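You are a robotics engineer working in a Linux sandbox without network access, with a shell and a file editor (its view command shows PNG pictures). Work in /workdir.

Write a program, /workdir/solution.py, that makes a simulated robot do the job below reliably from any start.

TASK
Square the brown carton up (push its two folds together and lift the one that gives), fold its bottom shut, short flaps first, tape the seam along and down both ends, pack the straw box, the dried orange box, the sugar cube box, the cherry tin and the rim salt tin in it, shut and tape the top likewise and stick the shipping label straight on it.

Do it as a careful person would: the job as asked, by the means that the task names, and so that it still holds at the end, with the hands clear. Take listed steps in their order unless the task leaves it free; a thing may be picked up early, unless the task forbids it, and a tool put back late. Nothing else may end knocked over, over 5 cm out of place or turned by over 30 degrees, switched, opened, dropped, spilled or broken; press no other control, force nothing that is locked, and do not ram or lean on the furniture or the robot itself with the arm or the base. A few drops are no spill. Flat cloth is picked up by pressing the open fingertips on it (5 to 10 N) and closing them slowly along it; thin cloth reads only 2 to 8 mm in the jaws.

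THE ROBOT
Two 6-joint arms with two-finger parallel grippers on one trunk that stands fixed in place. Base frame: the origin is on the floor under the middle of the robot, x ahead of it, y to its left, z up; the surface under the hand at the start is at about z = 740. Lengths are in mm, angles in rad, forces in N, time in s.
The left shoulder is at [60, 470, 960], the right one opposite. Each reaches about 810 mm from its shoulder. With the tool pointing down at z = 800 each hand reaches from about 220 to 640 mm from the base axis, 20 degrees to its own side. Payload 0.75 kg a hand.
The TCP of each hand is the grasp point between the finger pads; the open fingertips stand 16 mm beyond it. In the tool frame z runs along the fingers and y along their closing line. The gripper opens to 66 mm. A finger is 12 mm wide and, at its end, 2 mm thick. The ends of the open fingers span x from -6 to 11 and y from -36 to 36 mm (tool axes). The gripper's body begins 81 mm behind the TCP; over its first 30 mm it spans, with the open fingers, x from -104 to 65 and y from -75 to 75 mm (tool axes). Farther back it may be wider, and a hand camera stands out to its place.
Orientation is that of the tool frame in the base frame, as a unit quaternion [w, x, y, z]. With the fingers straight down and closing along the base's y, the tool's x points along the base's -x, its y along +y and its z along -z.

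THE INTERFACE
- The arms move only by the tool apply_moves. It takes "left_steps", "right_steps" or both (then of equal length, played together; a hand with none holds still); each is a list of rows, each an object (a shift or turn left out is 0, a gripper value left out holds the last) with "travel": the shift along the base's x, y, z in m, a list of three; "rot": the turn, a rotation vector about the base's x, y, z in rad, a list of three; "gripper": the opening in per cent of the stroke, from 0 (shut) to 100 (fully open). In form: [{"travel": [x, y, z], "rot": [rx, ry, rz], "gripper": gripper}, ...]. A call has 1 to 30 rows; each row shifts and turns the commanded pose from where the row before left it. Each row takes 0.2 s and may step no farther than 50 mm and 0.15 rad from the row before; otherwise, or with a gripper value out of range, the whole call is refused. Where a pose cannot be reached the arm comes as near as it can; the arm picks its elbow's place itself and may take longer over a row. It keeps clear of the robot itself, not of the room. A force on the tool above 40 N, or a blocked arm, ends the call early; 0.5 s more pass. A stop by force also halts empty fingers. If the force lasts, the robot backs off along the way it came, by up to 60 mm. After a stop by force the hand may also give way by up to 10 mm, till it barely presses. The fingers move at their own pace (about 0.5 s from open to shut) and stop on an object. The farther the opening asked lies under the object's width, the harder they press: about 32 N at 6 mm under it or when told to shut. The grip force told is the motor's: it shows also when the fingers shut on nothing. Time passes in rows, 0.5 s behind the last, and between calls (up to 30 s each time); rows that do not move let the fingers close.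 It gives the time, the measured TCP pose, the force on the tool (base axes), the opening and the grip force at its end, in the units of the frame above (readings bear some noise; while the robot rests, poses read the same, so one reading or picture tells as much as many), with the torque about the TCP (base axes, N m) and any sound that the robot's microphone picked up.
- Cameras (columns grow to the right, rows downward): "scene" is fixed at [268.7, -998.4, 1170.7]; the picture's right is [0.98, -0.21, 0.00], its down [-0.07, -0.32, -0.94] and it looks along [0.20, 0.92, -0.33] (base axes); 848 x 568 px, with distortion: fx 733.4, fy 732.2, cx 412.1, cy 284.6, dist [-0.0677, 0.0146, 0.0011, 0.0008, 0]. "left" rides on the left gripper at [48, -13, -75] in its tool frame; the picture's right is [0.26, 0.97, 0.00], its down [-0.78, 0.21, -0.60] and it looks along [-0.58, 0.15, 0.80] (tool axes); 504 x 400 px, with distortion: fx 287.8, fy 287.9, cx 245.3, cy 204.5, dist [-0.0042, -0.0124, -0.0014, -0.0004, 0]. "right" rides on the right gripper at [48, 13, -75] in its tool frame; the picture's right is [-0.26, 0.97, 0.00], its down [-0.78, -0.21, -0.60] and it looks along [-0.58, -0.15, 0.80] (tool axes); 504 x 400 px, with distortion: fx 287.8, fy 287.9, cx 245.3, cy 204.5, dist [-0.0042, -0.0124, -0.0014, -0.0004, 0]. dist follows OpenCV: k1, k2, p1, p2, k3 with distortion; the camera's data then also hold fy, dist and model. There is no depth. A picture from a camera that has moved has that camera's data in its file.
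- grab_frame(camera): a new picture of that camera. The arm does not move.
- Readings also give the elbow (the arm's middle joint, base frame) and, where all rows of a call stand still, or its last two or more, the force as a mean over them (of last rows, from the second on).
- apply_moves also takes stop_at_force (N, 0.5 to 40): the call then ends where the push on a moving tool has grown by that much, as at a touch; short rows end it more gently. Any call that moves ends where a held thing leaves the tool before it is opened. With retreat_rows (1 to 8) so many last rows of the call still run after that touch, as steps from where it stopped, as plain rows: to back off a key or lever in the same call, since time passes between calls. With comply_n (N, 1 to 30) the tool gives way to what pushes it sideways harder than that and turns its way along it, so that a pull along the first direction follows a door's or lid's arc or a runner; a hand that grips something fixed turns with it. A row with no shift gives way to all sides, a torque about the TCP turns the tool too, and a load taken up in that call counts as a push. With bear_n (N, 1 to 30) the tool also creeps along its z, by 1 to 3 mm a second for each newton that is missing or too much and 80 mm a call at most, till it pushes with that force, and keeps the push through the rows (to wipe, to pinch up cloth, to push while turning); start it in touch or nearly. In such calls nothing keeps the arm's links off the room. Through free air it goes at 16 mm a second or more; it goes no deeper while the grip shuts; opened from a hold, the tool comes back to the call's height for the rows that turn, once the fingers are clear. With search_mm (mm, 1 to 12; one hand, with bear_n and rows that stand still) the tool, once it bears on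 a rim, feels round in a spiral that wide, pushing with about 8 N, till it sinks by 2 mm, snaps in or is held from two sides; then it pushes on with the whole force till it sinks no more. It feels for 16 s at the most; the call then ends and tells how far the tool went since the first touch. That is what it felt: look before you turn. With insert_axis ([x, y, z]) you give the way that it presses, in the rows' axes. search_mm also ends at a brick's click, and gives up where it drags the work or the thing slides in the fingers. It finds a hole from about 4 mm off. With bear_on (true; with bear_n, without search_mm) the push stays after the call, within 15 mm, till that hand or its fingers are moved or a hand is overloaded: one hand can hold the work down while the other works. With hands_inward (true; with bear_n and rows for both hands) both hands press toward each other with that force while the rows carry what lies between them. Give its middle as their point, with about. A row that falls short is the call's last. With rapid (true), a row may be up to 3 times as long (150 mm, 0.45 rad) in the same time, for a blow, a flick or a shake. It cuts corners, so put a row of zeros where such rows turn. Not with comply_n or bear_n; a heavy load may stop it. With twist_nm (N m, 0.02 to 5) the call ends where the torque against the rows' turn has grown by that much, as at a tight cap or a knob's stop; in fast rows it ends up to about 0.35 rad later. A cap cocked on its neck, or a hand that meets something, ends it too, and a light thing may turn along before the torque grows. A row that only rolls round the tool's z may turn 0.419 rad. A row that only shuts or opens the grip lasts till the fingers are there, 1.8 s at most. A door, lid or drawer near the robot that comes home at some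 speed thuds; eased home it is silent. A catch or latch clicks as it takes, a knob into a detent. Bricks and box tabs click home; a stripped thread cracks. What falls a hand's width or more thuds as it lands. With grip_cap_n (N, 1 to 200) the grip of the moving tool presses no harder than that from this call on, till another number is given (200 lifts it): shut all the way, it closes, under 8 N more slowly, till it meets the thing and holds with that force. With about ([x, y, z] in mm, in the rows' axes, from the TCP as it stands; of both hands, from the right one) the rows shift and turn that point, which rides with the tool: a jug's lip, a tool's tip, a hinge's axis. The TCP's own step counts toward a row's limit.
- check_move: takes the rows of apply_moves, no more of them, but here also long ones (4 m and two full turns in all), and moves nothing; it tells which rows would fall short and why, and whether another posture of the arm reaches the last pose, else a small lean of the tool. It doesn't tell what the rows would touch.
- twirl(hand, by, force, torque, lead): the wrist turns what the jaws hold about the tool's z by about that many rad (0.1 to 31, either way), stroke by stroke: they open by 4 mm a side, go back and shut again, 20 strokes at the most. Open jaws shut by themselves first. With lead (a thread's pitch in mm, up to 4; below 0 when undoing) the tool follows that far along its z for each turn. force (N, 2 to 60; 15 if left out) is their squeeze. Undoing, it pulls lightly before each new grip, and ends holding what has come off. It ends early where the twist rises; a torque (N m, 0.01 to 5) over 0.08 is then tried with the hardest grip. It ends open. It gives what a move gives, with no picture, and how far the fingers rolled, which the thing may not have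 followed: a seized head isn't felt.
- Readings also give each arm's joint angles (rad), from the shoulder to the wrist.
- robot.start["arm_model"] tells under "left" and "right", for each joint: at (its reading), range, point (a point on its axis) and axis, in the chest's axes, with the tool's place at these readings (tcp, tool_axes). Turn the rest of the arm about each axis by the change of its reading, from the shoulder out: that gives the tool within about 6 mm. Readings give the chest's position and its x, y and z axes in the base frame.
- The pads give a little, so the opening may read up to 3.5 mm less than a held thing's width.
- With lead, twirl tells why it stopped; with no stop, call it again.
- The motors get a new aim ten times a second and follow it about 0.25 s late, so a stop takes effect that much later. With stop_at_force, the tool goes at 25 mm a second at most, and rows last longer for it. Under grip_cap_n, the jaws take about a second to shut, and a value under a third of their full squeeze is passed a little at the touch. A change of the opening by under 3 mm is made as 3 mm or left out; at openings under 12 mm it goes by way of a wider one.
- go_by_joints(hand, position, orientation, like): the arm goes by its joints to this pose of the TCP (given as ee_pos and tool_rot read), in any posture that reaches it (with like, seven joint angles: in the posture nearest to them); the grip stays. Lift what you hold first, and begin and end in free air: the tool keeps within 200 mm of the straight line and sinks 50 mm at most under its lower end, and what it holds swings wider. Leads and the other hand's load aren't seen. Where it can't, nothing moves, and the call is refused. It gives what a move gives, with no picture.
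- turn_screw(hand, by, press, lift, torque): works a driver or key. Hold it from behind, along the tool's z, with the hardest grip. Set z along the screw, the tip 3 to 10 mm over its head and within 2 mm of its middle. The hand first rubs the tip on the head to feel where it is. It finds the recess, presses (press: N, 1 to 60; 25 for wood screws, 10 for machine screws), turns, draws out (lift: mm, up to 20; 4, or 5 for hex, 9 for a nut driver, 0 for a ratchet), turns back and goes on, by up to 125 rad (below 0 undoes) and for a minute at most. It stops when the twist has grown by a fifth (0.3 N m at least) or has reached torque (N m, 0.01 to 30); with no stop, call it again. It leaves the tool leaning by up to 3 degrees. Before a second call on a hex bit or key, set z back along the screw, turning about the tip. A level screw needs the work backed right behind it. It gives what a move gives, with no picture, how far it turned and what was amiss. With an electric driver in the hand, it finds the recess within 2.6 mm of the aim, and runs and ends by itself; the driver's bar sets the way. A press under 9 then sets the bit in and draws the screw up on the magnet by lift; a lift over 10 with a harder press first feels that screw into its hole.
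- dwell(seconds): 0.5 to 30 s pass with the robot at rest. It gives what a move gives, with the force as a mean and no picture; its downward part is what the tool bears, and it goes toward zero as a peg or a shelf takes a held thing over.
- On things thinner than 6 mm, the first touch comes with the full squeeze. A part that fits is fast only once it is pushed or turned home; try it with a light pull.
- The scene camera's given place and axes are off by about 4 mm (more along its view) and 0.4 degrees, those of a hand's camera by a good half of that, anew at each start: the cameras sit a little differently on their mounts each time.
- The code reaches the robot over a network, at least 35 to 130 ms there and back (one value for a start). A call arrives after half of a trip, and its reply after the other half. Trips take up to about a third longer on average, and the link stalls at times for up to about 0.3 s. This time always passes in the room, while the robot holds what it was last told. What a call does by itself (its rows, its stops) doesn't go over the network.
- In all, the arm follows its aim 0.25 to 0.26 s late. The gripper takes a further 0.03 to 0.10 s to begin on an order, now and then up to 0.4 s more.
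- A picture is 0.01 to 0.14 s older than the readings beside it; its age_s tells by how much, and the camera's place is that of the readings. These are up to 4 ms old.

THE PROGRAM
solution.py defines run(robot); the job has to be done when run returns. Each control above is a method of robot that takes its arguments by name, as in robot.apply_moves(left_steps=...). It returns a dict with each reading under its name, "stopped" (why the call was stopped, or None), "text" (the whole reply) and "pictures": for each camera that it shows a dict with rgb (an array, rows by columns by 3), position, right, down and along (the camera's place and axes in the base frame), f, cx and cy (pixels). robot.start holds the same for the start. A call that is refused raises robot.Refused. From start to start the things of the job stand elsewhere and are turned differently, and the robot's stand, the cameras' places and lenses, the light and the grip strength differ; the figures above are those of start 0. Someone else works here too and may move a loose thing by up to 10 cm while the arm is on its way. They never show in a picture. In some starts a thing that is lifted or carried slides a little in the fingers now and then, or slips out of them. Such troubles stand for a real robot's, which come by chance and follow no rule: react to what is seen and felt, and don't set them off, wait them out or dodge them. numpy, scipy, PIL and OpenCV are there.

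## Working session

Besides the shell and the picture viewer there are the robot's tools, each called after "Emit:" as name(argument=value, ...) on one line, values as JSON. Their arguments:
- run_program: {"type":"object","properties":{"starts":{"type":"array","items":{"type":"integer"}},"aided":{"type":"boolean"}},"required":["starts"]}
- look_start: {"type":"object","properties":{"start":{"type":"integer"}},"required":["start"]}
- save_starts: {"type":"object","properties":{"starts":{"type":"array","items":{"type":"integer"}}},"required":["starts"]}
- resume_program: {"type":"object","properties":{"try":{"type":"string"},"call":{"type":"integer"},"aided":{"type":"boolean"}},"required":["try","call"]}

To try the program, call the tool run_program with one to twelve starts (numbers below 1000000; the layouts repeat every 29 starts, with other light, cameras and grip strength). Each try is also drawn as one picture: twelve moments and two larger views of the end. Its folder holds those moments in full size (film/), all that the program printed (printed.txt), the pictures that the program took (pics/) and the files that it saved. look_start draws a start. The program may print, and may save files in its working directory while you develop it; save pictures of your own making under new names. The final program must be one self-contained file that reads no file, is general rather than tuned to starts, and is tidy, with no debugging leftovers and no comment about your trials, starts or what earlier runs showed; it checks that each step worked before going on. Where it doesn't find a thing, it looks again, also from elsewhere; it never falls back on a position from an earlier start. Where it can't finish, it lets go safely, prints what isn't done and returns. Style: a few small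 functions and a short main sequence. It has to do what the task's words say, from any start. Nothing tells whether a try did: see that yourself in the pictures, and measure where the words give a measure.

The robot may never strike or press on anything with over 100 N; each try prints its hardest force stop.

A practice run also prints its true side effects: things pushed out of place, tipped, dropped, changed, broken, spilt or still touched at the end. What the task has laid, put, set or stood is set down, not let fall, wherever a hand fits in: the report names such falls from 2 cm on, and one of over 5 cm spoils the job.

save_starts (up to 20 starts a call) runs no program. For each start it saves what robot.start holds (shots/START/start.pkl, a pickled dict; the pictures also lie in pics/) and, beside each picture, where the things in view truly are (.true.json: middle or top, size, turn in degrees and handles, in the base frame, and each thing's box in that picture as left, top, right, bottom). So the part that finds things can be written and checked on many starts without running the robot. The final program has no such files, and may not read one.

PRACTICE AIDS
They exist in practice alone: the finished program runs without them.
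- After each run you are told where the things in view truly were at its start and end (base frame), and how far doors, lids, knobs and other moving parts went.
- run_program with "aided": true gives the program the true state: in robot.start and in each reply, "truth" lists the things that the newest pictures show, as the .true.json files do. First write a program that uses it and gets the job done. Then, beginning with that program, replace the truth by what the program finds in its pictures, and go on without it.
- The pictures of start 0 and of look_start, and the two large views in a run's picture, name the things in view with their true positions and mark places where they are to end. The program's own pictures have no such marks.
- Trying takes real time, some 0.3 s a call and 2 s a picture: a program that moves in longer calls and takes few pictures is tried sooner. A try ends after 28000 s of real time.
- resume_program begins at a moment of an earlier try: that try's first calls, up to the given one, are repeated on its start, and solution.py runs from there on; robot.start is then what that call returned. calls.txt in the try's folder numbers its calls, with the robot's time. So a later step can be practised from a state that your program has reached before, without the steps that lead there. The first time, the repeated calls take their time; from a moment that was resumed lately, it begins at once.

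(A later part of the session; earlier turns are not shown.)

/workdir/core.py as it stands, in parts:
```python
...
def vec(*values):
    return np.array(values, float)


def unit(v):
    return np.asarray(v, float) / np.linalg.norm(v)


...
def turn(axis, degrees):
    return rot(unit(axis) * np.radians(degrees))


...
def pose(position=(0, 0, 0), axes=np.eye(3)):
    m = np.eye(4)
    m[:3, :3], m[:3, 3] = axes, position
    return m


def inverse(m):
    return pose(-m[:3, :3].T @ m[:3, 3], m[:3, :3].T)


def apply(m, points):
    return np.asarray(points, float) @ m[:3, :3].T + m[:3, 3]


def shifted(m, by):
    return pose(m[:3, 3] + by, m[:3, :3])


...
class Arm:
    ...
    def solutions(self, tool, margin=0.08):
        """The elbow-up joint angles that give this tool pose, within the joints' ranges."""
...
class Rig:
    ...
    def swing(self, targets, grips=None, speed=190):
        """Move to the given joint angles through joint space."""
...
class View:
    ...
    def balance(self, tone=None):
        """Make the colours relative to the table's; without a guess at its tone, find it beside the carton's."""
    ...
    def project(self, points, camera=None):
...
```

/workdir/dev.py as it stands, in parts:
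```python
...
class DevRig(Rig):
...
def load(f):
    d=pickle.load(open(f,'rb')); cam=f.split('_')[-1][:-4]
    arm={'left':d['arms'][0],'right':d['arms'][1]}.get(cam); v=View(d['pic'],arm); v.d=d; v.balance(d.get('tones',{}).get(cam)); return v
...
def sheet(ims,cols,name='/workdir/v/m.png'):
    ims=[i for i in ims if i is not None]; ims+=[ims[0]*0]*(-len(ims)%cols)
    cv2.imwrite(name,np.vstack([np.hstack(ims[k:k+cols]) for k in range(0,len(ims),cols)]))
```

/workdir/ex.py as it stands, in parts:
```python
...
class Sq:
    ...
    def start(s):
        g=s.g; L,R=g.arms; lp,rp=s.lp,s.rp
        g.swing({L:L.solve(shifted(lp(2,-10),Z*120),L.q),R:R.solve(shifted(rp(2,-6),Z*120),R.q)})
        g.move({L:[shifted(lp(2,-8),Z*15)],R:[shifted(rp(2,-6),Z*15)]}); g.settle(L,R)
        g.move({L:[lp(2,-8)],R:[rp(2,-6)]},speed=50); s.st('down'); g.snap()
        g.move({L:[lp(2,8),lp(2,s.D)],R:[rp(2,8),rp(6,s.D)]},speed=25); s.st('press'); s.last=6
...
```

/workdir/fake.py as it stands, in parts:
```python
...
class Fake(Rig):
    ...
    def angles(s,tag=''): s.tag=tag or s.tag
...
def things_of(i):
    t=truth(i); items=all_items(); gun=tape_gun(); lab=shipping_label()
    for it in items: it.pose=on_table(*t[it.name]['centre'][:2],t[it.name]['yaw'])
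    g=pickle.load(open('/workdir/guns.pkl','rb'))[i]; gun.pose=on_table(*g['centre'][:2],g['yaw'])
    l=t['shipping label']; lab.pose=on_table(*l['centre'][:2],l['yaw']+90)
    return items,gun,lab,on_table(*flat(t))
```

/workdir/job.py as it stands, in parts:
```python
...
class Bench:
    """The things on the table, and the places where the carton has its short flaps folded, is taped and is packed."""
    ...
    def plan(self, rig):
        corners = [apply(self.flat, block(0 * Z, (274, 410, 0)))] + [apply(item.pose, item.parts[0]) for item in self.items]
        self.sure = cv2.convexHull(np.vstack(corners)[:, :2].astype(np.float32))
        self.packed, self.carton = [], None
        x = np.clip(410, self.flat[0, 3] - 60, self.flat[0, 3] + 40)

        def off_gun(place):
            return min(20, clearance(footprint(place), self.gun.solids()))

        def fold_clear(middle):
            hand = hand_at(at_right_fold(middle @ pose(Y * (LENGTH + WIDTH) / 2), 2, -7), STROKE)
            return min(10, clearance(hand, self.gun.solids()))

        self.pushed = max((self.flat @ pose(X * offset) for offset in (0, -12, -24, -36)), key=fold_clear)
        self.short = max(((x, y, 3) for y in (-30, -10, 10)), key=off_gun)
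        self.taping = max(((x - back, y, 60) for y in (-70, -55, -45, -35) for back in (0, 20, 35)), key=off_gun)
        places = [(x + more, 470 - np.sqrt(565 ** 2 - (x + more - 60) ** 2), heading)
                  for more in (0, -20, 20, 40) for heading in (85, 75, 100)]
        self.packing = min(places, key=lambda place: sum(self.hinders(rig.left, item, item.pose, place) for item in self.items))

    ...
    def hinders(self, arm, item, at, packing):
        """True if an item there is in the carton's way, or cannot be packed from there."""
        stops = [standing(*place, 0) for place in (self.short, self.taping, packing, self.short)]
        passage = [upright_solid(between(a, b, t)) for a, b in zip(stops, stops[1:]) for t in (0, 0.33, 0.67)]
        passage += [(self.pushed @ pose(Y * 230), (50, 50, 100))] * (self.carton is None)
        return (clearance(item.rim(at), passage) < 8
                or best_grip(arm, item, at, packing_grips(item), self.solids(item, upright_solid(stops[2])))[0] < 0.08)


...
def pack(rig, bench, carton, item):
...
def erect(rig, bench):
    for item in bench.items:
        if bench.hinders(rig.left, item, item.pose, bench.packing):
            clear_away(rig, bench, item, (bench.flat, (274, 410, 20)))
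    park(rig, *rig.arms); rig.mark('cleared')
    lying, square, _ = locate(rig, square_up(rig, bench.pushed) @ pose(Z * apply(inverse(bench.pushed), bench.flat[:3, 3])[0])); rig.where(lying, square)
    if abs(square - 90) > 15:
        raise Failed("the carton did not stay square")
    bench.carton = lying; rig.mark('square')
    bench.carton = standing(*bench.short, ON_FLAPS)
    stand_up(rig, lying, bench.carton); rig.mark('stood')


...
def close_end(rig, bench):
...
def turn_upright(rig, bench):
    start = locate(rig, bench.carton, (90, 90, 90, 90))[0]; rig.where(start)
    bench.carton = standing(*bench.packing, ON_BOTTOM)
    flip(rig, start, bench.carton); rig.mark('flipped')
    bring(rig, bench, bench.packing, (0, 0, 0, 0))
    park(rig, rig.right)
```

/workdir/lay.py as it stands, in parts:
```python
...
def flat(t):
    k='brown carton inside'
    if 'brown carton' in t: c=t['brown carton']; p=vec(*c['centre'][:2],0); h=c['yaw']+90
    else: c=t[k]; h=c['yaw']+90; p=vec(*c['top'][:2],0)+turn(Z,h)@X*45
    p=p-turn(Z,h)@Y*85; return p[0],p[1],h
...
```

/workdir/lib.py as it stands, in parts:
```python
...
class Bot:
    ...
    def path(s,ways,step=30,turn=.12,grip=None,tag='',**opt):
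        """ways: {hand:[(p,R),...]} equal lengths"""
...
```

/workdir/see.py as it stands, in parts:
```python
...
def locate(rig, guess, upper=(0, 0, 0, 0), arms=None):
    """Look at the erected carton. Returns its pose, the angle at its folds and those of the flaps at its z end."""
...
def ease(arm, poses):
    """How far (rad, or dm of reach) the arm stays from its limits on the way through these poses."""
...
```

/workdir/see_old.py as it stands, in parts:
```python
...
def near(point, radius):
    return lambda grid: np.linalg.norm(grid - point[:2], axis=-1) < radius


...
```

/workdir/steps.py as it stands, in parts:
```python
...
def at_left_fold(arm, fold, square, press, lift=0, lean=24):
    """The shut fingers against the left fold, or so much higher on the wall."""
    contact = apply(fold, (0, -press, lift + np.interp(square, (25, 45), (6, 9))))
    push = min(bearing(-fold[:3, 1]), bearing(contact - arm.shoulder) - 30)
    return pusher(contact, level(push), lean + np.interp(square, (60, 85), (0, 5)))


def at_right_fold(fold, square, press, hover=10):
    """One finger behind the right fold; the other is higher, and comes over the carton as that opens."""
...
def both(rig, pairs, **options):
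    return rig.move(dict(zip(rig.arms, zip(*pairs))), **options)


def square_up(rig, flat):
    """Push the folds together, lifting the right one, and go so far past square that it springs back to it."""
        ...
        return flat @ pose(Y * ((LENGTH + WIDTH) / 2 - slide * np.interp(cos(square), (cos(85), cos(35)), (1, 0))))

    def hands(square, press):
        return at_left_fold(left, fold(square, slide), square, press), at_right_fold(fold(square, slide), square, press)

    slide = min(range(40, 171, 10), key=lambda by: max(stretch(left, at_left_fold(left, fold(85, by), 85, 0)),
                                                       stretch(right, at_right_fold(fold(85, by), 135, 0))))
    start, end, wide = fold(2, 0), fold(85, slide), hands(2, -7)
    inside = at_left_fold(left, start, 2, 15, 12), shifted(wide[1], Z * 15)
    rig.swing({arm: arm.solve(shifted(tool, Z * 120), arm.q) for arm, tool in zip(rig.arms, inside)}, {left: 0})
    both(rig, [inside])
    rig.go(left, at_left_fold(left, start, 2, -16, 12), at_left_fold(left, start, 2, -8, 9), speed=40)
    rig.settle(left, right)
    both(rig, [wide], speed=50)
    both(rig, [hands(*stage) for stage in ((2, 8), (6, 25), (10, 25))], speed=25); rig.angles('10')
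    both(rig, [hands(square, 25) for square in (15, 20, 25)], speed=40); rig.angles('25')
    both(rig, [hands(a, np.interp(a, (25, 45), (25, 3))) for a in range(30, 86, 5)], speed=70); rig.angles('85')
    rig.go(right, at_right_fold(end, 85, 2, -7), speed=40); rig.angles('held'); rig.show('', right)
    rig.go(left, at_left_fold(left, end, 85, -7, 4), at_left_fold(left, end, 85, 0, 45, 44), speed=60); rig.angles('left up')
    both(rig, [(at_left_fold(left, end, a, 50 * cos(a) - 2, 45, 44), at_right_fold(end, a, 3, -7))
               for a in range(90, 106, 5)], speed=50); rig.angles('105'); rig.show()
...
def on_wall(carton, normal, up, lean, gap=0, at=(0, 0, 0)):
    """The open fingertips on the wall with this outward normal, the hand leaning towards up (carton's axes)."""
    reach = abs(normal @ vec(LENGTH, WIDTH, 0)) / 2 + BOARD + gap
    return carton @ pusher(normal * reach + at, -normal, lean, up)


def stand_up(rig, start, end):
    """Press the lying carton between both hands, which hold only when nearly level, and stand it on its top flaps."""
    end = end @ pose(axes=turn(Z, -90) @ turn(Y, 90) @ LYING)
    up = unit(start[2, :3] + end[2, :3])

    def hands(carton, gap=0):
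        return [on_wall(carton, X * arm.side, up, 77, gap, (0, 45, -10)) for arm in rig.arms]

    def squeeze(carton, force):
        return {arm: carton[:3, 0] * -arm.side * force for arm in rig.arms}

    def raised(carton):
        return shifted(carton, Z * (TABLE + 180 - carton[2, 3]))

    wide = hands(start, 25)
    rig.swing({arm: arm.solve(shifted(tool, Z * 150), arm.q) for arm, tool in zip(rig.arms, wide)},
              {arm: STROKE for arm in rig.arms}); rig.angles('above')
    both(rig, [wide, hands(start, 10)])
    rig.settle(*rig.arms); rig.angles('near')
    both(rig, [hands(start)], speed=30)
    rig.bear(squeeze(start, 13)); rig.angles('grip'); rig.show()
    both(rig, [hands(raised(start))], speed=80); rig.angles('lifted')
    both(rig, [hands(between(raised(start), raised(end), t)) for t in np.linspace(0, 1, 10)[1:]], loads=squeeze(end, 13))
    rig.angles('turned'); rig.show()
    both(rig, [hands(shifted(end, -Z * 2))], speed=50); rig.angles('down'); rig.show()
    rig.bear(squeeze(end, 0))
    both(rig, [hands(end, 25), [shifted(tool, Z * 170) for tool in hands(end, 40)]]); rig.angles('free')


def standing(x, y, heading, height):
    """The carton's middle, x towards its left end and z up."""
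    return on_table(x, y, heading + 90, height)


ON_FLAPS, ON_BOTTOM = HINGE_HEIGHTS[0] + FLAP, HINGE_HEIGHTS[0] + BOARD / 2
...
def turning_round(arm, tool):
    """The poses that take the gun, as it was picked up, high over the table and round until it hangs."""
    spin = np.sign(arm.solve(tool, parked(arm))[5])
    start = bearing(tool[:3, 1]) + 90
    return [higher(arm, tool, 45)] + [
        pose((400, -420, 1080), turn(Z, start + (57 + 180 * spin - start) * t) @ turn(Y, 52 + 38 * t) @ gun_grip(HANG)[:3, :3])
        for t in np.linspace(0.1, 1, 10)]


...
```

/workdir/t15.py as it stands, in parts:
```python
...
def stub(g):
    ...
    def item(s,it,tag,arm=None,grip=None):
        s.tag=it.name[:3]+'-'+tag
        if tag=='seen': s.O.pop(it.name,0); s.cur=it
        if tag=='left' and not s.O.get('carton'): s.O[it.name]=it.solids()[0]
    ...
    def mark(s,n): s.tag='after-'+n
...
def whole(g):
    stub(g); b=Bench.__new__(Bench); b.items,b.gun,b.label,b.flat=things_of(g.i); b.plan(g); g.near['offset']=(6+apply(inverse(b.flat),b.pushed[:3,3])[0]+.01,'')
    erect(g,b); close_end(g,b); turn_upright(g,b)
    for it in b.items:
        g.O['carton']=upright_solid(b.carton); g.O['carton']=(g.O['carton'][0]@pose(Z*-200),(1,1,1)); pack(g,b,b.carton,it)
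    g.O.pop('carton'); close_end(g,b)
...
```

```bash
cd /workdir && python - <<'E'
s=open('steps.py').read()
s=s.replace("for t in np.linspace(0.1, 1, 10)]","for t in np.linspace(0.2, 1, 9)]").replace("(0, 45, -10)","(0, 51, -10)")
s=s.replace('''    inside = at_left_fold(left, start, 2, 15, 12), shifted(wide[1], Z * 15)
''','''    inside = at_left_fold(left, start, 2, 15, 12), shifted(at_right_fold(start, 2, 25), Z * 22)
''').replace('''    rig.go(left, at_left_fold(left, start, 2, -16, 12), at_left_fold(left, start, 2, -8, 9), speed=40)
''','''    both(rig, [(at_left_fold(left, start, 2, -16, 12), shifted(wide[1], Z * 20)),
               (at_left_fold(left, start, 2, -8, 9), shifted(wide[1], Z * 15))], speed=40)
''')
open('steps.py','w').write(s)
s=open('job.py').read()
a,b=s.index('        def fold_clear('),s.index('        self.short = max(')
s=s[:a]+s[b:]
s=s.replace('self.pushed @','self.flat @').replace("locate(rig, square_up(rig, bench.pushed) @ pose(Z * apply(inverse(bench.pushed), bench.flat[:3, 3])[0]))","locate(rig, square_up(rig, bench.flat))")
open('job.py','w').write(s)
s=open('t15.py').read()
s=s.replace("; g.near['offset']=(6+apply(inverse(b.flat),b.pushed[:3,3])[0]+.01,'')","")
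open('t15.py','w').write(s)
E
cat > t16.py <<'E'
from t15 import *
for i in (0,11):
    g=Fake(i); stub(g); b=Bench.__new__(Bench); b.items,b.gun,b.label,b.flat=things_of(g.i); b.plan(g)
    ly=square_up(g,b.flat); job.locate(g,ly); pl=g.play
    def play(tr,*a,**k):
        for arm,t in tr.items():
            if arm is g.left: print(g.tag,[np.round(q[3:],1).tolist() for q in t[::max(1,len(t)//4)]])
        pl(tr,*a,**k)
    g.play=play; stand_up(g,ly,standing(*b.short,ON_FLAPS)); print(np.round(g.left.q,2),np.round(g.right.q,2))
E
python t16.py
```

```text
after-locate-free [[0.8, 1.7, 0.3], [1.0, 1.5, 0.3], [1.2, 1.4, 0.3], [1.5, 1.2, 0.2], [1.7, 1.0, 0.2]]
above [[1.8, 1.0, 0.1], [1.9, 1.0, -0.0], [1.9, 1.0, -0.1], [2.0, 1.1, -0.2]]
near [[2.0, 1.1, -0.2], [2.0, 1.0, -0.2]]
near [[2.0, 1.0, -0.2], [2.0, 1.0, -0.2], [2.0, 1.0, -0.2], [2.0, 1.0, -0.2]]
grip [[2.0, 1.0, -0.2], [2.0, 1.0, -0.1], [2.0, 1.0, -0.1], [2.0, 1.0, -0.1], [1.9, 1.0, -0.0], [1.9, 1.0, 0.0]]
lifted [[1.9, 1.0, 0.1], [1.8, 1.0, 0.5], [1.7, 1.1, 0.9], [1.6, 1.2, 1.2], [1.6, 1.2, 1.5]]
turned [[1.6, 1.3, 1.6], [1.6, 1.3, 1.6], [1.6, 1.3, 1.6], [1.7, 1.3, 1.5], [1.7, 1.3, 1.5]]
down [[1.7, 1.3, 1.5], [1.7, 1.3, 1.5], [1.7, 1.3, 1.5], [1.7, 1.3, 1.5]]
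down [[1.6, 1.3, 1.5], [1.6, 1.3, 1.6], [1.6, 1.3, 1.6], [1.5, 1.3, 1.8], [1.5, 1.3, 1.9]]
[0.28 0.36 1.67 1.5  1.35 1.93] [0.15 0.45 1.53 1.4  1.57 1.96]
after-locate-free [[0.2, -0.6, 2.2]]
above [[0.2, -0.7, 2.2], [0.1, -0.8, 2.3], [0.1, -1.0, 2.3], [0.1, -1.1, 2.3]]
near [[0.1, -1.0, 2.3], [0.1, -1.0, 2.3]]
near [[0.1, -1.0, 2.3], [0.1, -1.0, 2.3], [0.1, -1.0, 2.3], [0.1, -1.0, 2.3]]
grip [[0.1, -1.0, 2.3], [0.1, -0.9, 2.3], [0.1, -0.9, 2.3], [0.1, -0.8, 2.3], [0.1, -0.8, 2.3], [0.2, -0.8, 2.2]]
lifted [[0.1, -0.7, 2.3], [2.6, 0.6, -0.0], [2.0, 0.7, 0.7], [1.7, 1.0, 1.2], [1.6, 1.2, 1.5]]
turned [[1.6, 1.3, 1.6], [1.6, 1.3, 1.6], [1.7, 1.3, 1.6], [1.7, 1.3, 1.5], [1.7, 1.3, 1.5]]
down [[1.7, 1.3, 1.5], [1.7, 1.3, 1.5], [1.7, 1.3, 1.5], [1.7, 1.3, 1.5]]
down [[1.6, 1.3, 1.5], [1.6, 1.3, 1.5], [1.6, 1.3, 1.6], [1.6, 1.3, 1.7], [1.5, 1.3, 1.9]]
[0.29 0.35 1.69 1.51 1.34 1.92] [0.15 0.43 1.56 1.4  1.56 1.95]
```

```bash
cd /workdir && python - <<'E'
s=open('steps.py').read()
a,b=s.index('def stand_up('),s.index('def standing(')
s=s[:a]+'''def stand_up(rig, start, end):
    """Press the lying carton between both hands, which hold only when nearly level, and stand it on its top flaps."""
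    end = end @ pose(axes=turn(Z, -90) @ turn(Y, 90) @ LYING)
    up = unit(start[2, :3] + end[2, :3])

    def hand(arm, roll, carton, gap=0):
        return on_wall(carton, X * arm.side, up * roll, 90 - 13 * roll, gap, (0, 51, -10))

    def hands(carton, gap=0):
        return [hand(arm, rolls[arm], carton, gap) for arm in rig.arms]

    def squeeze(carton, force):
        return {arm: carton[:3, 0] * -arm.side * force for arm in rig.arms}

    def raised(carton):
        return shifted(carton, Z * (TABLE + 180 - carton[2, 3]))

    rolls = {arm: 1 if ease(arm, [hand(arm, 1, start, 25), hand(arm, 1, start)]) > 0.15 else -1 for arm in rig.arms}
    wide = hands(start, 25)
    rig.swing({arm: max(arm.solutions(shifted(tool, Z * 150)), key=lambda q: q[4] * rolls[arm])
               for arm, tool in zip(rig.arms, wide)}, {arm: STROKE for arm in rig.arms}); rig.angles('above')
'''+s[s.index("    both(rig, [wide, hands(start, 10)])"):]
open('steps.py','w').write(s)
E
export OMP_NUM_THREADS=1 OPENBLAS_NUM_THREADS=1; time python t15.py
```

```text
   r-platform/flip@above 5:0 24:0 
   l-jointstep/pick_up@dri-gripped 6:5 
   r-roll/square_up@after-cleared 6:-9 11:-20 22:1 24:-16 
   r-handle/flip@above 7:4 
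   r-reach/square_up@120 9:5 
   l-leaflet/pick_up@rim-seen 10:0 
   l-leaflet/pick_up@sug-gripped 11:-2 
   l-range/square_up@25 12:5 
   r-leaflet/pick_up@sug-seen 19:-2 
   r-handle/square_up@after-cleared 21:-9 
   l-leaflet/pick_up@sug-seen 22:4 27:2 
   l-dried orange box/set_down@sug-open 22:4 
   r-roll/flip@down 24:-13 
   l-range/pick_up@rim-seen 26:5 
real	0m45.232s
user	1m27.579s
sys	0m0.082s
```

```bash
cd /workdir
cat > solution.py <<'E'
import sys; sys.path.insert(0,'/workdir')
from gun import *
from job import *
def run(robot):
    g=DevRig(robot); b=g.mem['bench']=Bench(g)
    for t in (*b.items,b.gun,b.label): g.item(t,'seen')
    print(b.flat[:2,3],b.short,b.taping,b.packing); g.mark('bench')
    erect(g,b); close_end(g,b); turn_upright(g,b); g.mark('upright')
    for it in b.items: pack(g,b,b.carton,it)
    g.mark('packed'); close_end(g,b)
E
sed -i 's/rig.show([^)]*)/pass/g; s/; pass//g' steps.py; grep -n "pass$" steps.py
```

```text
(no output)
```

Emit:
run_program(starts=[0], aided=true)

```text
start 0: the program crashed; ended at 729 s after 378 calls; force stops 0; side effects: none; picture: runs/084_start0/film.png
truly, at the start (base frame, mm): brown carton middle [475.0, 35.0, 742.0], turned -90.0 degrees; straw box middle [310.0, 156.0, 753.0], turned -89.0 degrees; brown carton inside top [430.0, 35.0, 828.0], turned -90.0 degrees; dried orange box middle [402.0, 339.0, 757.0], turned -90.0 degrees; sugar cube box middle [507.0, 465.0, 755.0], turned -127.0 degrees; cherry tin middle [587.0, 300.0, 760.0], turned 159.0 degrees; rim salt tin middle [646.0, 207.0, 754.0], turned -94.0 degrees; shipping label middle [565.0, -505.0, 815.0], turned -90.0 degrees; brown carton left bottom flap middle [385.0, 70.0, 749.0], turned to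 0.0 degrees (shut 90.0, open 0.0); brown carton left wall middle [475.0, 70.0, 749.0], turned to 2.0 degrees (shut 90.0, open 0.0); brown carton front bottom flap middle [381.0, 35.0, 742.0], turned to 0.0 degrees (shut 90.0, open 0.0); brown carton back bottom flap middle [381.0, -135.0, 752.0], turned to 0.0 degrees (shut 90.0, open 0.0); brown carton right bottom flap middle [385.0, -170.0, 745.0], turned to -0.0 degrees (shut 90.0, open 0.0); brown carton left top flap middle [565.0, 70.0, 749.0], turned to 0.0 degrees (shut 90.0, open 0.0); brown carton back wall middle [475.0, -135.0, 752.0], turned to 178.0 degrees (shut 90.0, open 0.0); brown carton front top flap middle [569.0, 35.0, 742.0], turned to 0.0 degrees (shut 90.0, open 0.0)
truly, at the end (base frame, mm): brown carton middle [410.0, -51.0, 792.0], turned 175.0 degrees; rim salt tin middle [390.0, 238.0, 754.0], turned -10.0 degrees; shipping label middle [565.0, -505.0, 815.0], turned -90.0 degrees; brown carton back top flap middle [418.0, 122.0, 886.0], turned to 0.7 degrees (shut 90.0, open 0.0); brown carton right top flap middle [293.0, 46.0, 882.0], turned to 0.0 degrees (shut 90.0, open 0.0); brown carton back wall middle [418.0, 123.0, 792.0], turned to 92.3 degrees (shut 90.0, open 0.0); brown carton right wall middle [293.0, 46.0, 792.0], turned to 87.7 degrees (shut 90.0, open 0.0); brown carton left top flap middle [536.0, 26.0, 882.0], turned to -0.2 degrees (shut 90.0, open 0.0); brown carton front top flap middle [410.0, -50.0, 886.0], turned to 0.5 degrees (shut 90.0, open 0.0); brown carton left wall middle [536.0, 26.0, 792.0], turned to 87.7 degrees (shut 90.0, open 0.0); red tape gun middle [527.0, -375.0, 769.0], turned -6.0 degrees; brown carton front bottom flap middle [414.0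, -8.0, 742.0], turned to 90.1 degrees (shut 90.0, open 0.0); grooved post middle [343.0, -765.0, 797.0], turned 0.0 degrees
truly, parts that move: brown carton left bottom flap turns from 90 (shut) to 0 (open) degrees: 0 at the start, 0 to 126.9 on the way, 89.8 at the end; brown carton left wall turns from 90 (shut) to 0 (open) degrees: 2 at the start, 2 to 135 on the way, 87.7 at the end; brown carton front bottom flap turns from 90 (shut) to 0 (open) degrees: 0 at the start, -0.1 to 90.3 on the way, 90.1 at the end; brown carton back bottom flap turns from 90 (shut) to 0 (open) degrees: 0 at the start, 0 to 90.3 on the way, 90.1 at the end; brown carton right bottom flap turns from 90 (shut) to 0 (open) degrees: -0 at the start, -0 to 127.8 on the way, 89.8 at the end; brown carton left top flap turns from 90 (shut) to 0 (open) degrees: 0 at the start, -0.2 to 0 on the way, -0.2 at the end; brown carton back wall turns from 90 (shut) to 0 (open) degrees: 178 at the start, 45 to 178 on the way, 92.3 at the end; brown carton front top flap turns from 90 (shut) to 0 (open) degrees: 0 at the start, 0 to 9.2 on the way, 0.5 at the end
0] -127.0 tilt 0  est [514.9 462.5  52.9] score 0.56 m 0.82
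#308 sugar  gripped true [506.0, 466.0, 755.0] -127.0 tilt 0  w 45.1 e [ 0.2 -1.  -1.6] F [0. 1. 6.] held [515.2 461.4 753.4]
#309 sugar  lifted true [507.0, 464.0, 978.0] -127.0 tilt 0  w 45.1 e [ 0.  -2.5 -3.5] F [ 1.  0. -6.] held [515.  460.  976.5]
#318 sugar  over true [393.0, 3.0, 813.0] -4.0 tilt 19  w 45.1 e [ 0.6 -0.5 -1.2] F [ 5. -6. -4.]
#319 sugar  down true [391.0, 2.0, 774.0] -5.0 tilt 19  w 45.1 e [-2.1 -1.1 -0.6] F [ 2. -1.  2.]
#320 sugar  open true [392.0, -2.0, 761.0] -5.0 tilt 4  w 59.2 e [-2.1 -1.1 -0.6] F [ 3. -2.  0.]
#321 sugar  left true [392.0, -2.0, 761.0] -5.0 tilt 4  w 59.2 e [-0.9  0.2 -1.2] F [ 2. -1. -5.]
#324 cherry seen true [587.0, 300.0, 760.0] 159.0 tilt 0  est [593.3 296.5  -3. ] score 0.82 m 0.82
#333 cherry gripped true [587.0, 301.0, 760.0] 159.0 tilt 0  w 50.3 e [-0.8  0.1 -0.4] F [10. -5.  0.] held [592.5 296.5 759.6]
#334 cherry lifted true [589.0, 302.0, 983.0] 159.0 tilt 0  w 50.3 e [ 0.5 -0.5 -1.4] F [ 1. -2. -6.] held [593.7 296.  983.6]
#343 cherry over true [323.0, 4.0, 822.0] -22.0 tilt 23  w 50.3 e [ 0.7 -0.9  1.8] F [ 4. -5. -5.]
#344 cherry down true [323.0, 3.0, 782.0] -22.0 tilt 23  w 50.3 e [ 0.2 -0.9  1.4] F [ 2. -0.  2.]
#345 cherry open true [322.0, -8.0, 767.0] -23.0 tilt 0  w 64.4 e [-0.2 -0.5  0.9] F [-3.  3.  2.]
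#346 cherry left true [322.0, -8.0, 767.0] -23.0 tilt 0  w 64.4 e [-1.4  0.6 -0.5] F [ 0. -1. -4.]
#349 rim sa seen true [390.0, 238.0, 754.0] -10.0 tilt 0  est [396. 236.   0.] score 0.04 m 0.00
#357 rim sa seen true [390.0, 238.0, 754.0] -10.0 tilt 0  est [396. 236.   0.] score 0.05 m 0.00
#365 rim sa seen true [390.0, 238.0, 754.0] -10.0 tilt 0  est [396. 236.   0.] score 0.04 m 0.00
#373 rim sa seen true [390.0, 238.0, 754.0] -10.0 tilt 0  est [396. 236.   0.] score 0.04 m 0.00
Traceback (most recent call last):
  File "solution.py", line 9, in run
    for it in b.items: pack(g,b,b.carton,it)
                       ~~~~^^^^^^^^^^^^^^^^^
  File "/workdir/job.py", line 169, in pack
    pick_up(rig, arm, item, choose)
    ~~~~~~~^^^^^^^^^^^^^^^^^^^^^^^^
  File "/workdir/job.py", line 117, in pick_up
    raise Failed(f"the {item.name} could not be picked up")
core.Failed: the rim salt tin could not be picked up
```

```bash
cd /workdir; head -c 15000 runs/084_start0/printed.txt | cut -c1-210 | sed 's/\.0\b//g'
```

```text
#49 straw  seen true [310, 156, 753] -89 tilt 0  est [313.5 152.1 -90.7] score 0.88 m 0.42
#49 dried  seen true [402, 339, 757] -90 tilt 0  est [408.7 338.9 -92.1] score 0.58 m 0.48
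#49 sugar  seen true [507, 465, 755] -127 tilt 0  est [514.9 464.1  53.7] score 0.85 m 1.03
#49 cherry seen true [587, 300, 760] 159 tilt 0  est [597.9 296.4   0.4] score 0.86 m 0.84
#49 rim sa seen true [646, 207, 754] -94 tilt 0  est [655.8 203.4  -1.1] score 0.79 m 1.00
#49 tape g seen true [514, -363, 769] 5 tilt 0  est [ 517.  -366.4    4.6] score 0.66 m 0.59
#49 shippi seen true [565, -505, 815] -90 tilt 0  est [ 568.3 -509.    -0.3] score 0.77 m 0.62
[479.17 -52.34] (np.float64(419.1682263164757), -30, 3) (np.float64(419.1682263164757), -70, 60) (np.float64(419.1682263164757), np.float64(33.854169795609664), 85)
== mark bench at call 49
#52 straw  seen true [310, 156, 753] -89 tilt 0  est [316.8 154.4 -89.2] score 0.74 m 0.84
#58 straw  gripped true [309, 156, 753] -88 tilt 0  w 34 e [-0.4  2.2 -1.9] F [-4.  3.  5.] held [316.7 156.6 750.9]
#59 straw  lifted true [312, 155, 978] -88 tilt 0  w 34 e [ 0.7  0.4 -2.4] F [ 2. -1. -6.] held [317.8 154.8 975.4]
#66 straw  over true [474, 301, 791] -89 tilt 0  w 34 e [2.  1.2 0.7] F [-1.  1. -6.]
#67 straw  down true [472, 300, 756] -89 tilt 0  w 34 e [-0.2  0.3  0.5] F [ 2. -1.  3.]
#68 straw  open true [472, 300, 753] -89 tilt 0  w 49.2 e [0.7 0.3 0.1] F [-2. -0. -1.]
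#69 straw  left true [472, 300, 753] -89 tilt 0  w 49.2 e [ 0.2 -0.9  0.1] F [ 2. -1. -5.]
#74 rim sa seen true [646, 207, 754] -94 tilt 0  est [652.9 203.5   1.8] score 0.72 m 0.75
#81 rim sa gripped true [645, 205, 754] -94 tilt 0  w 52.2 e [-0.6 -2.1 -0.6] F [-10.   4.   3.] held [652.2 201.4 753.4]
#82 rim sa lifted true [645, 205, 976] -94 tilt 0  w 52.2 e [-1.5 -2.4 -4.5] F [ 2.  0. -6.] held [651.3 201.1 974.4]
#86 rim sa over true [380, 223, 785] -9 tilt 1  w 51.4 e [ 0.4 -0.4 -0.7] F [-4.  5.  3.]
#87 rim sa down true [391, 239, 757] -9 tilt 1  w 51.4 e [-1.1 -0.2  0.5] F [ 1. -2.  3.]
#88 rim sa open true [390, 238, 754] -10 tilt 0  w 65.5 e [-1.1 -0.2  0.5] F [ 0. -0.  0.]
#89 rim sa left true [390, 238, 754] -10 tilt 0  w 65.5 e [-0.7 -2.2 -1.7] F [ 1. -0. -5.]
== mark cleared at call 94
#102 10 front [488, 32, 742] -92 0 in [444, 33, 829] -92 lw=6.9 rw=6.9
#103 25 front [490, 32, 742] -92 0 in [445, 32, 829] -92 lw=25.2 rw=25.2
#105 85 front [477, -68, 744] -92 1 in [433, -68, 831] -92 lw=86.7 rw=86.7
#106 held front [478, -69, 744] -92 1 in [434, -69, 831] -92 lw=87.5 rw=87.5
#107 left up front [478, -69, 742] -92 0 in [434, -67, 829] -92 lw=86.6 rw=86.6
#108 105 front [479, -64, 742] -93 0 in [434, -62, 829] -93 lw=104.4 rw=104.4
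#109 left off front [479, -64, 742] -93 0 in [434, -62, 828] -93 lw=104.7 rw=104.7
#110 120 front [479, -64, 742] -93 0 in [434, -62, 828] -93 lw=118.5 rw=118.5
#111 135 front [477, -70, 742] -95 0 in [433, -66, 828] -95 lw=135 rw=135
#113 90 front [477, -69, 742] -95 0 in [433, -66, 829] -95 lw=96 rw=96
#114 free front [477, -69, 742] -95 0 in [433, -66, 828] -95 lw=93.4 rw=93.4
#117 located [481.9 -65.6 828.6] -4.7 sq 93.4 [] m 0.82 | #117  =
== mark square at call 117
#118 above =
#122 near =
#124 grip front [480, -64, 742] -94 0 in [436, -61, 828] -94 lw=90 rw=90
#125 lifted front [478, -62, 830] -94 3 in [434, -54, 917] -94 lw=86 rw=86
#126 turned front [326, -34, 919] -85 90 in [412, -26, 963] -85 lw=87.7 rw=87.7
#127 down front [328, -33, 876] -86 90 in [415, -27, 921] -86 lw=88.5 rw=88.5
#129 free front [329, -32, 876] -86 90 in [416, -26, 921] -86 lw=88.6 rw=88.6
== mark stood at call 129
#132 located [420.5 -30.2 877. ] 4 sq 91.6 [ 2. -2.  0. -2.] m 0.89 | #132  =
#133 above =
#137 near =
#138 fold front [327, -32, 876] -86 90 in [414, -26, 921] -86 lB=127 lw=88.4 rB=125 rw=88.4
#140 off front [328, -32, 876] -86 90 in [414, -26, 921] -86 lB=76 lw=88.4 rB=76 rw=88.4
== mark short at call 140
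#143 located [419.4 -30.7 877. ] 4 sq 92 [ 2. 80.  0. 81.] m 0.74 | #143  =
#149 pinched front [327, -32, 877] -86 90 in [414, -27, 921] -86 fT=2 lB=76 lw=88.4 rB=76 rw=88.4
#150 swivelled front [368, -142, 877] -31 90 in [413, -68, 921] -31 fT=1 lB=76 lw=87.7 rB=76 rw=87.7
#152 let go front [368, -143, 876] -31 90 in [413, -68, 921] -31 fT=1 lB=76 lw=87.7 rB=76 rw=87.7
#155 located [420.1 -71.2 877. ] 58.3 sq 91.7 [-1. 79. -2. 82.] m 0.7 | #155  =
== mark swivelled at call 155
#156 above =
#161 wedged front [370, -143, 876] -30 90 in [413, -68, 921] -30 lB=101 lw=87.8 rB=98 rw=87.8
#164 drag front [369, -143, 877] -30 90 in [412, -68, 922] -30 kB=38 lB=103 lw=87.8 rB=101 rw=87.8
#166 first shut front [363, -141, 876] -31 90 in [408, -67, 921] -31 kB=90 fT=4 lB=90 lw=87.7 rB=90
#171 helping front [363, -141, 876] -31 90 in [408, -67, 921] -31 kB=90 lB=90 lw=87.7 rB=90 rw=87.7
#176 aside front [364, -140, 876] -31 90 in [409, -66, 921] -31 kB=90 lB=90 lw=87.7 rB=90 rw=87.7
#184 drag front [359, -147, 875] -31 90 in [404, -73, 920] -31 kB=90 fB=42 lB=90 lw=87.7 rB=90 rw=87.7
#186 second shut front [364, -140, 876] -31 90 in [409, -66, 921] -31 kB=90 fB=88 fT=4 lB=90 lw=87.7 rB=90 rw=87.7
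#188 left off front [364, -140, 876] -31 90 in [409, -66, 921] -31 kB=90 fB=88 fT=3 lB=90 lw=87.7 rB=90 rw=87.7
#191 clamped front [364, -139, 876] -31 90 in [409, -65, 921] -31 kB=90 fB=90 fT=3 lB=90 lw=87.7 rB=90 rw=87.7
#194 off =
== mark long at call 194
#198 located [417.  -69.4 877. ] 57.7 sq 91.6 [91. 90. 91. 89.] m 0.75 | #198  =
#200 tape g seen true [514, -363, 769] 5 tilt 0 STALE est [ 516.  -365.6    5.1] score 0.56 m 0.61
#208 gripped gun [514, -366, 769] 3 0 740 grip at [-46.5 -14.4  -2.6] beta 12.2 w 24.4 F 12.3 e [ 1.  1. -0.] [-0.1   0.49 -2.69] 
#210 tight gun [548, -377, 836] -6 28 738 grip at [-52.  -15.6  -3.7] beta 40.7 w 21.8 F 31.3 e [2. 0. 0.] [-0.04  0.8  -2.79] 
#211 lifted gun [535, -375, 940] -7 54 798 grip at [-51.7 -16.3  -3.8] beta 40.6 w 21.8 F 31 e [-0.  1. -0.] [ 0.12  1.75 -2.9 ] 
#213 hanging gun [409, -428, 1021] 63 94 865 grip at [-60.4 -15.1  -4.8] beta 43.8 w 21.8 F 31.4 e [ 1. -1.  2.] [ 0.94  1.26 -1.56] 
in hand (array([-59.71, -16.62,  -4.65,   0.82,  43.78]), np.float64(0.43147208121827413))
== mark gun at call 214
#216 to [-152   55   10] beta 44 roller -152 50 across -2 psi 10 F 6 -8 e [-0. -0.  5.] #216  =
#219 to [-136   55   10] beta 44 roller -136 59 across -1 psi 11 F -8 -2 e [ 0. -1. -3.] #219  =
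#220 to [-136   55   10] beta 44 roller -138 58 across -2 psi 14 F -9 -4 e [ 9. -3. -2.] #220  =
  #221 >> ['heard: rip']
#221 to [-136    8   12] beta 44 roller -137 9 across -3 psi 16 F -5 -10 e [11. -4. -1.] #221  =
#222 to [-108  -15   16] beta 44 roller -112 -14 across -2 psi 18 F -6 2 e [ 0. -1. -0.] #222  front [364, -139, 876] -31 90 in [409, -65, 921] -31 kB=90 fB=90 fT=2 lB=90 lw=87.7 rB=90 rw=87.7
  #223 >> ['heard: rip']
#223 to [-108  -12   16] beta 44 roller -110 -10 across -1 psi 18 F -0 2 e [ 3. -0. -2.] #223  =
  #224 >> ['heard: rip']
#224 to [-60 -12  20] beta 44 roller -68 -10 across 0 psi 22 F -3 7 e [-2. -1. -2.] #224  =
  #231 >> ['heard: rip, rip, rip, rip']
#231 to [110 -12  52] beta 45 roller 98 -12 across 1 psi 56 F -8 -1 e [-1. -0. -8.] #231  =
#232 to [137  16  55] beta 44 roller 138 16 across 0 psi 55 F 3 -0 e [2. 0. 2.] #232  =
  #233 >> ['heard: rip']
#233 to [136  16  55] beta 45 roller 136 27 across -2 psi 52 F 4 -4 e [-5. -2. -0.] #233  =
  #234 >> ['heard: rip']
#234 to [136  68  55] beta 44 roller 137 74 across -1 psi 51 F 7 1 e [-8. -1.  6.] #234  front [364, -139, 876] -31 90 in [410, -65, 921] -31 kB=90 fB=90 fT=2 lB=90 lw=87.7 rB=90 rw=87.7
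#235 to [156 -35  38] beta 45 roller 165 -28 across -1 psi 35 F -1 -9 e [1. 2. 0.] #235  =
  #236 >> ['heard: snap']
#238 back gun [536, -375, 936] -7 60 788 grip at [-60.3 -16.2  -5.5] beta 47.2 w 21.8 F 31.3 e [-1.  1.  6.] [ 0.12  1.75 -2.92] 
#239 nose down gun [558, -378, 842] -7 32 735 grip at [-60.3 -15.   -4.9] beta 45.3 w 21.8 F 31.1 e [ 5.  1. 12.] [-0.04  0.8  -2.8 ] 
#241 lying gun [527, -375, 770] -6 1 739 grip at [-57.  -15.4  -0.8] beta 12.3 w 21.8 F 13.1 e [1. 1. 0.] [-0.1  0.5 -2.7] 
#243 let go gun [527, -375, 769] -6 0 740 grip at [-57.1 -14.6 143.4] beta 12.4 w 45.9 F 0 e [1. 1. 1.] [-0.04  0.91 -2.77] 
== mark taped at call 246
#249 located [416.8 -68.7 877. ] 57.8 sq 0 [] m 0.73 | #249  =
#250 above =
#254 near front [364, -139, 876] -31 90 in [410, -65, 921] -31 kB=90 fB=90 fT=2 lB=90 rB=90 rw=87.7
#256 grip front [366, -137, 877] -32 90 in [412, -64, 921] -32 kB=90 fB=90 lB=90 rB=90 rw=87.7
#257 lifted front [365, -137, 939] -32 90 in [411, -64, 984] -32 kB=90 fB=90 lB=90 rB=90 rw=87.7
#258 half front [365, -89, 916] -81 89 in [349, 7, 917] -81 kB=90 fB=90 lB=90 rB=90 rw=87.7
#260 turned front [408, -52, 890] 176 90 in [414, 34, 845] 176 kB=90 fB=90 lB=90 rB=90 rw=87.7
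#261 down front [409, -51, 792] 175 90 in [416, 36, 748] 175 kB=90 fB=90 lB=90 rB=90 rw=87.7
#263 free front [410, -51, 792] 175 90 in [418, 36, 748] 175 kB=90 fB=90 lw=87.7 rw=87.7
== mark flipped at call 263
#266 located [419.   34.3 792.8] 85.2 sq 87.8 [ 2.  1.  2. -0.] m 0.91 | #266  front [410, -51, 792] 175 90 in [418, 36, 748] 175 kB=90 fB=90 lw=87.7 rB=90 rw=87.7
== mark upright at call 267
#270 straw  seen true [472, 300, 753] -89 tilt 0  est [477.4 296.4 -89.6] score 0.69 m 0.95
#273 straw  gripped true [471, 300, 753] -89 tilt 0  w 34 e [-0.3  1.5 -1.2] F [-2.  0.  6.] held [477.2 298.  751.8]
#274 straw  lifted true [473, 300, 975] -89 tilt 0  w 34 e [ 1.   0.9 -4. ] F [ 1. -1. -6.] held [478.4 297.3 974. ]
#280 straw  over true [457, 66, 809] 175 tilt 20  w 34 e [ 0.1 -0.3 -0.9] F [-11.  16.   0.]
#281 straw  down true [456, 65, 769] 176 tilt 20  w 34 e [-0.  -0.1 -0.4] F [ 2. -2.  4.]
#282 straw  open true [456, 71, 760] 175 tilt 0  w 49.2 e [-0.4  0.5 -1.5] F [ 0. -1. -1.]
#283 straw  left true [456, 71, 760] 175 tilt 0  w 49.2 e [ 0.5 -0.7 -7.9] F [-8. 10. -4.]
#286 dried  seen true [402, 339, 757] -90 tilt 0  est [409.3 336.8 -90.5] score 0.71 m 0.90
#292 dried  gripped true [402, 339, 757] -90 tilt 0  w 50 e [ 1.8 -0.7  0.4] F [-5.  2.  3.] held [411.1 336.1 757.4]
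#293 dried  lifted true [400, 340, 976] -90 tilt 1  w 50 e [-0.5 -0.4 -5.2] F [ 1. -1. -6.] held [408.6 336.5 976.8]
#298 dried  over true [480, -3, 812] -4 tilt 20  w 50 e [ 1.   0.4 -0.3] F [-6.  8.  2.]
#299 dried  down true [481, -4, 774] -4 tilt 20  w 50 e [ 2.2  0.5 -0.2] F [ 1. -1.  4.]
#300 dried  open true [482, -7, 764] -5 tilt 0  w 64.8 e [2.7 0.4 0.1] F [ 0. -0.  1.]
#301 dried  left true [482, -7, 764] -5 tilt 0  w 64.8 e [-1.6  0.9 -2.4] F [-9. 13. -4.]
#304 sugar  seen true [507, 465, 755] -127 tilt 0  est [514.9 462.5  52.9] score 0.56 m 0.82
#308 sugar  gripped true [506, 466, 755] -127 tilt 0  w 45.1 e [ 0.2 -1.  -1.6] F [0. 1. 6.] held [515.2 461.4 753.4]
#309 sugar  lifted true [507, 464, 978] -127 tilt 0  w 45.1 e [ 0.  -2.5 -3.5] F [ 1.  0. -6.] held [515.  460.  976.5]
#318 sugar  over true [393, 3, 813] -4 tilt 19  w 45.1 e [ 0.6 -0.5 -1.2] F [ 5. -6. -4.]
#319 sugar  down true [391, 2, 774] -5 tilt 19  w 45.1 e [-2.1 -1.1 -0.6] F [ 2. -1.  2.]
#320 sugar  open true [392, -2, 761] -5 tilt 4  w 59.2 e [-2.1 -1.1 -0.6] F [ 3. -2.  0.]
#321 sugar  left true [392, -2, 761] -5 tilt 4  w 59.2 e [-0.9  0.2 -1.2] F [ 2. -1. -5.]
#324 cherry seen true [587, 300, 760] 159 tilt 0  est [593.3 296.5  -3. ] score 0.82 m 0.82
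#333 cherry gripped true [587, 301, 760] 159 tilt 0  w 50.3 e [-0.8  0.1 -0.4] F [10. -5.  0.] held [592.5 296.5 759.6]
#334 cherry lifted true [589, 302, 983] 159 tilt 0  w 50.3 e [ 0.5 -0.5 -1.4] F [ 1. -2. -6.] held [593.7 296.  983.6]
#343 cherry over true [323, 4, 822] -22 tilt 23  w 50.3 e [ 0.7 -0.9  1.8] F [ 4. -5. -5.]
#344 cherry down true [323, 3, 782] -22 tilt 23  w 50.3 e [ 0.2 -0.9  1.4] F [ 2. -0.  2.]
#345 cherry open true [322, -8, 767] -23 tilt 0  w 64.4 e [-0.2 -0.5  0.9] F [-3.  3.  2.]
#346 cherry left true [322, -8, 767] -23 tilt 0  w 64.4 e [-1.4  0.6 -0.5] F [ 0. -1. -4.]
#349 rim sa seen true [390, 238, 754] -10 tilt 0  est [396. 236.   0.] score 0.04 m 0.00
#357 rim sa seen true [390, 238, 754] -10 tilt 0  est [396. 236.   0.] score 0.05 m 0.00
#365 rim sa seen true [390, 238, 754] -10 tilt 0  est [396. 236.   0.] score 0.04 m 0.00
#373 rim sa seen true [390, 238, 754] -10 tilt 0  est [396. 236.   0.] score 0.04 m 0.00
Traceback (most recent call last):
  File "solution.py", line 9, in run
    for it in b.items: pack(g,b,b.carton,it)
                       ~~~~^^^^^^^^^^^^^^^^^
  File "/workdir/job.py", line 169, in pack
    pick_up(rig, arm, item, choose)
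    ~~~~~~~^^^^^^^^^^^^^^^^^^^^^^^^
  File "/workdir/job.py", line 117, in pick_up
    raise Failed(f"the {item.name} could not be picked up")
core.Failed: the rim salt tin could not be picked up
```

View /workdir/runs/084_start0/film.png

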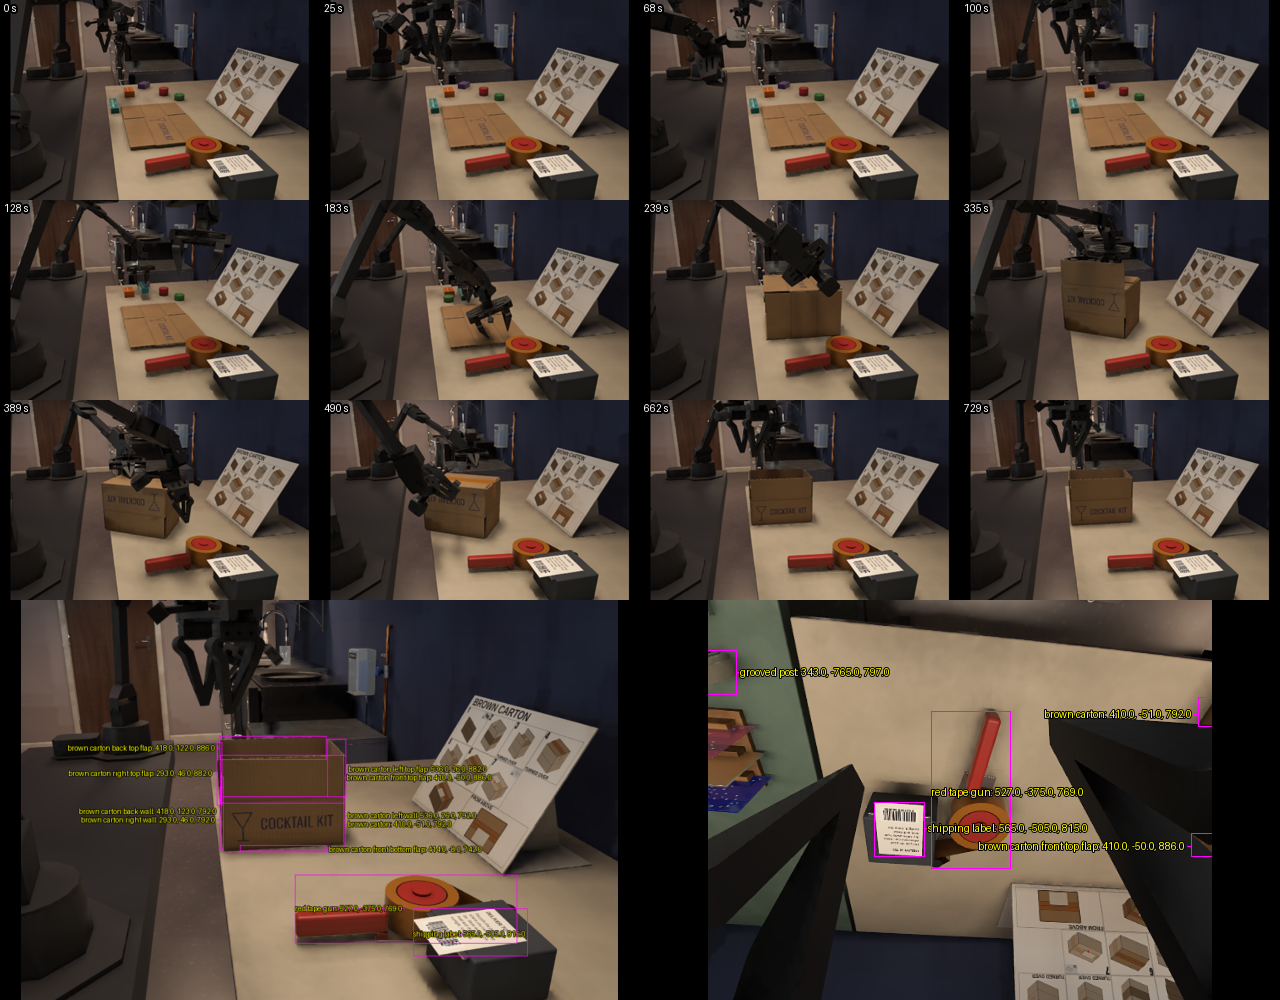

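```bash
cd /workdir
cat > p6.py <<'E'
from job import *
from dev import *
import glob
ims=[]
for n in (349,324,304,270,286,74):
    v=load(f'runs/084_start0/p_{n:03d}_left.pkl'); ims.append(v.rgb[:,:,::-1].copy())
    if n==349:
        uv=v.project(vec(396,236,768)).astype(int); print(uv,v.warm[uv[1],uv[0]],v.green[uv[1],uv[0]],v.bright[uv[1],uv[0]],v.d['tones'],v.balance(None))
sheet(ims,3)
E
python p6.py; tail -3 runs/084_start0/calls.txt; nproc; uptime
```

```text
[245  76] -0.1968666911125183 0.07542893476784229 184.94466 {'left': array([0.37, 0.03]), 'right': array([0.37, 0.03])} [0. 0.]
376 727.5 s grab_frame
377 728.8 s apply_moves
378 728.9 s grab_frame
2
 07:59:46 up  6:51,  0 users,  load average: 0.07, 0.05, 0.14
```

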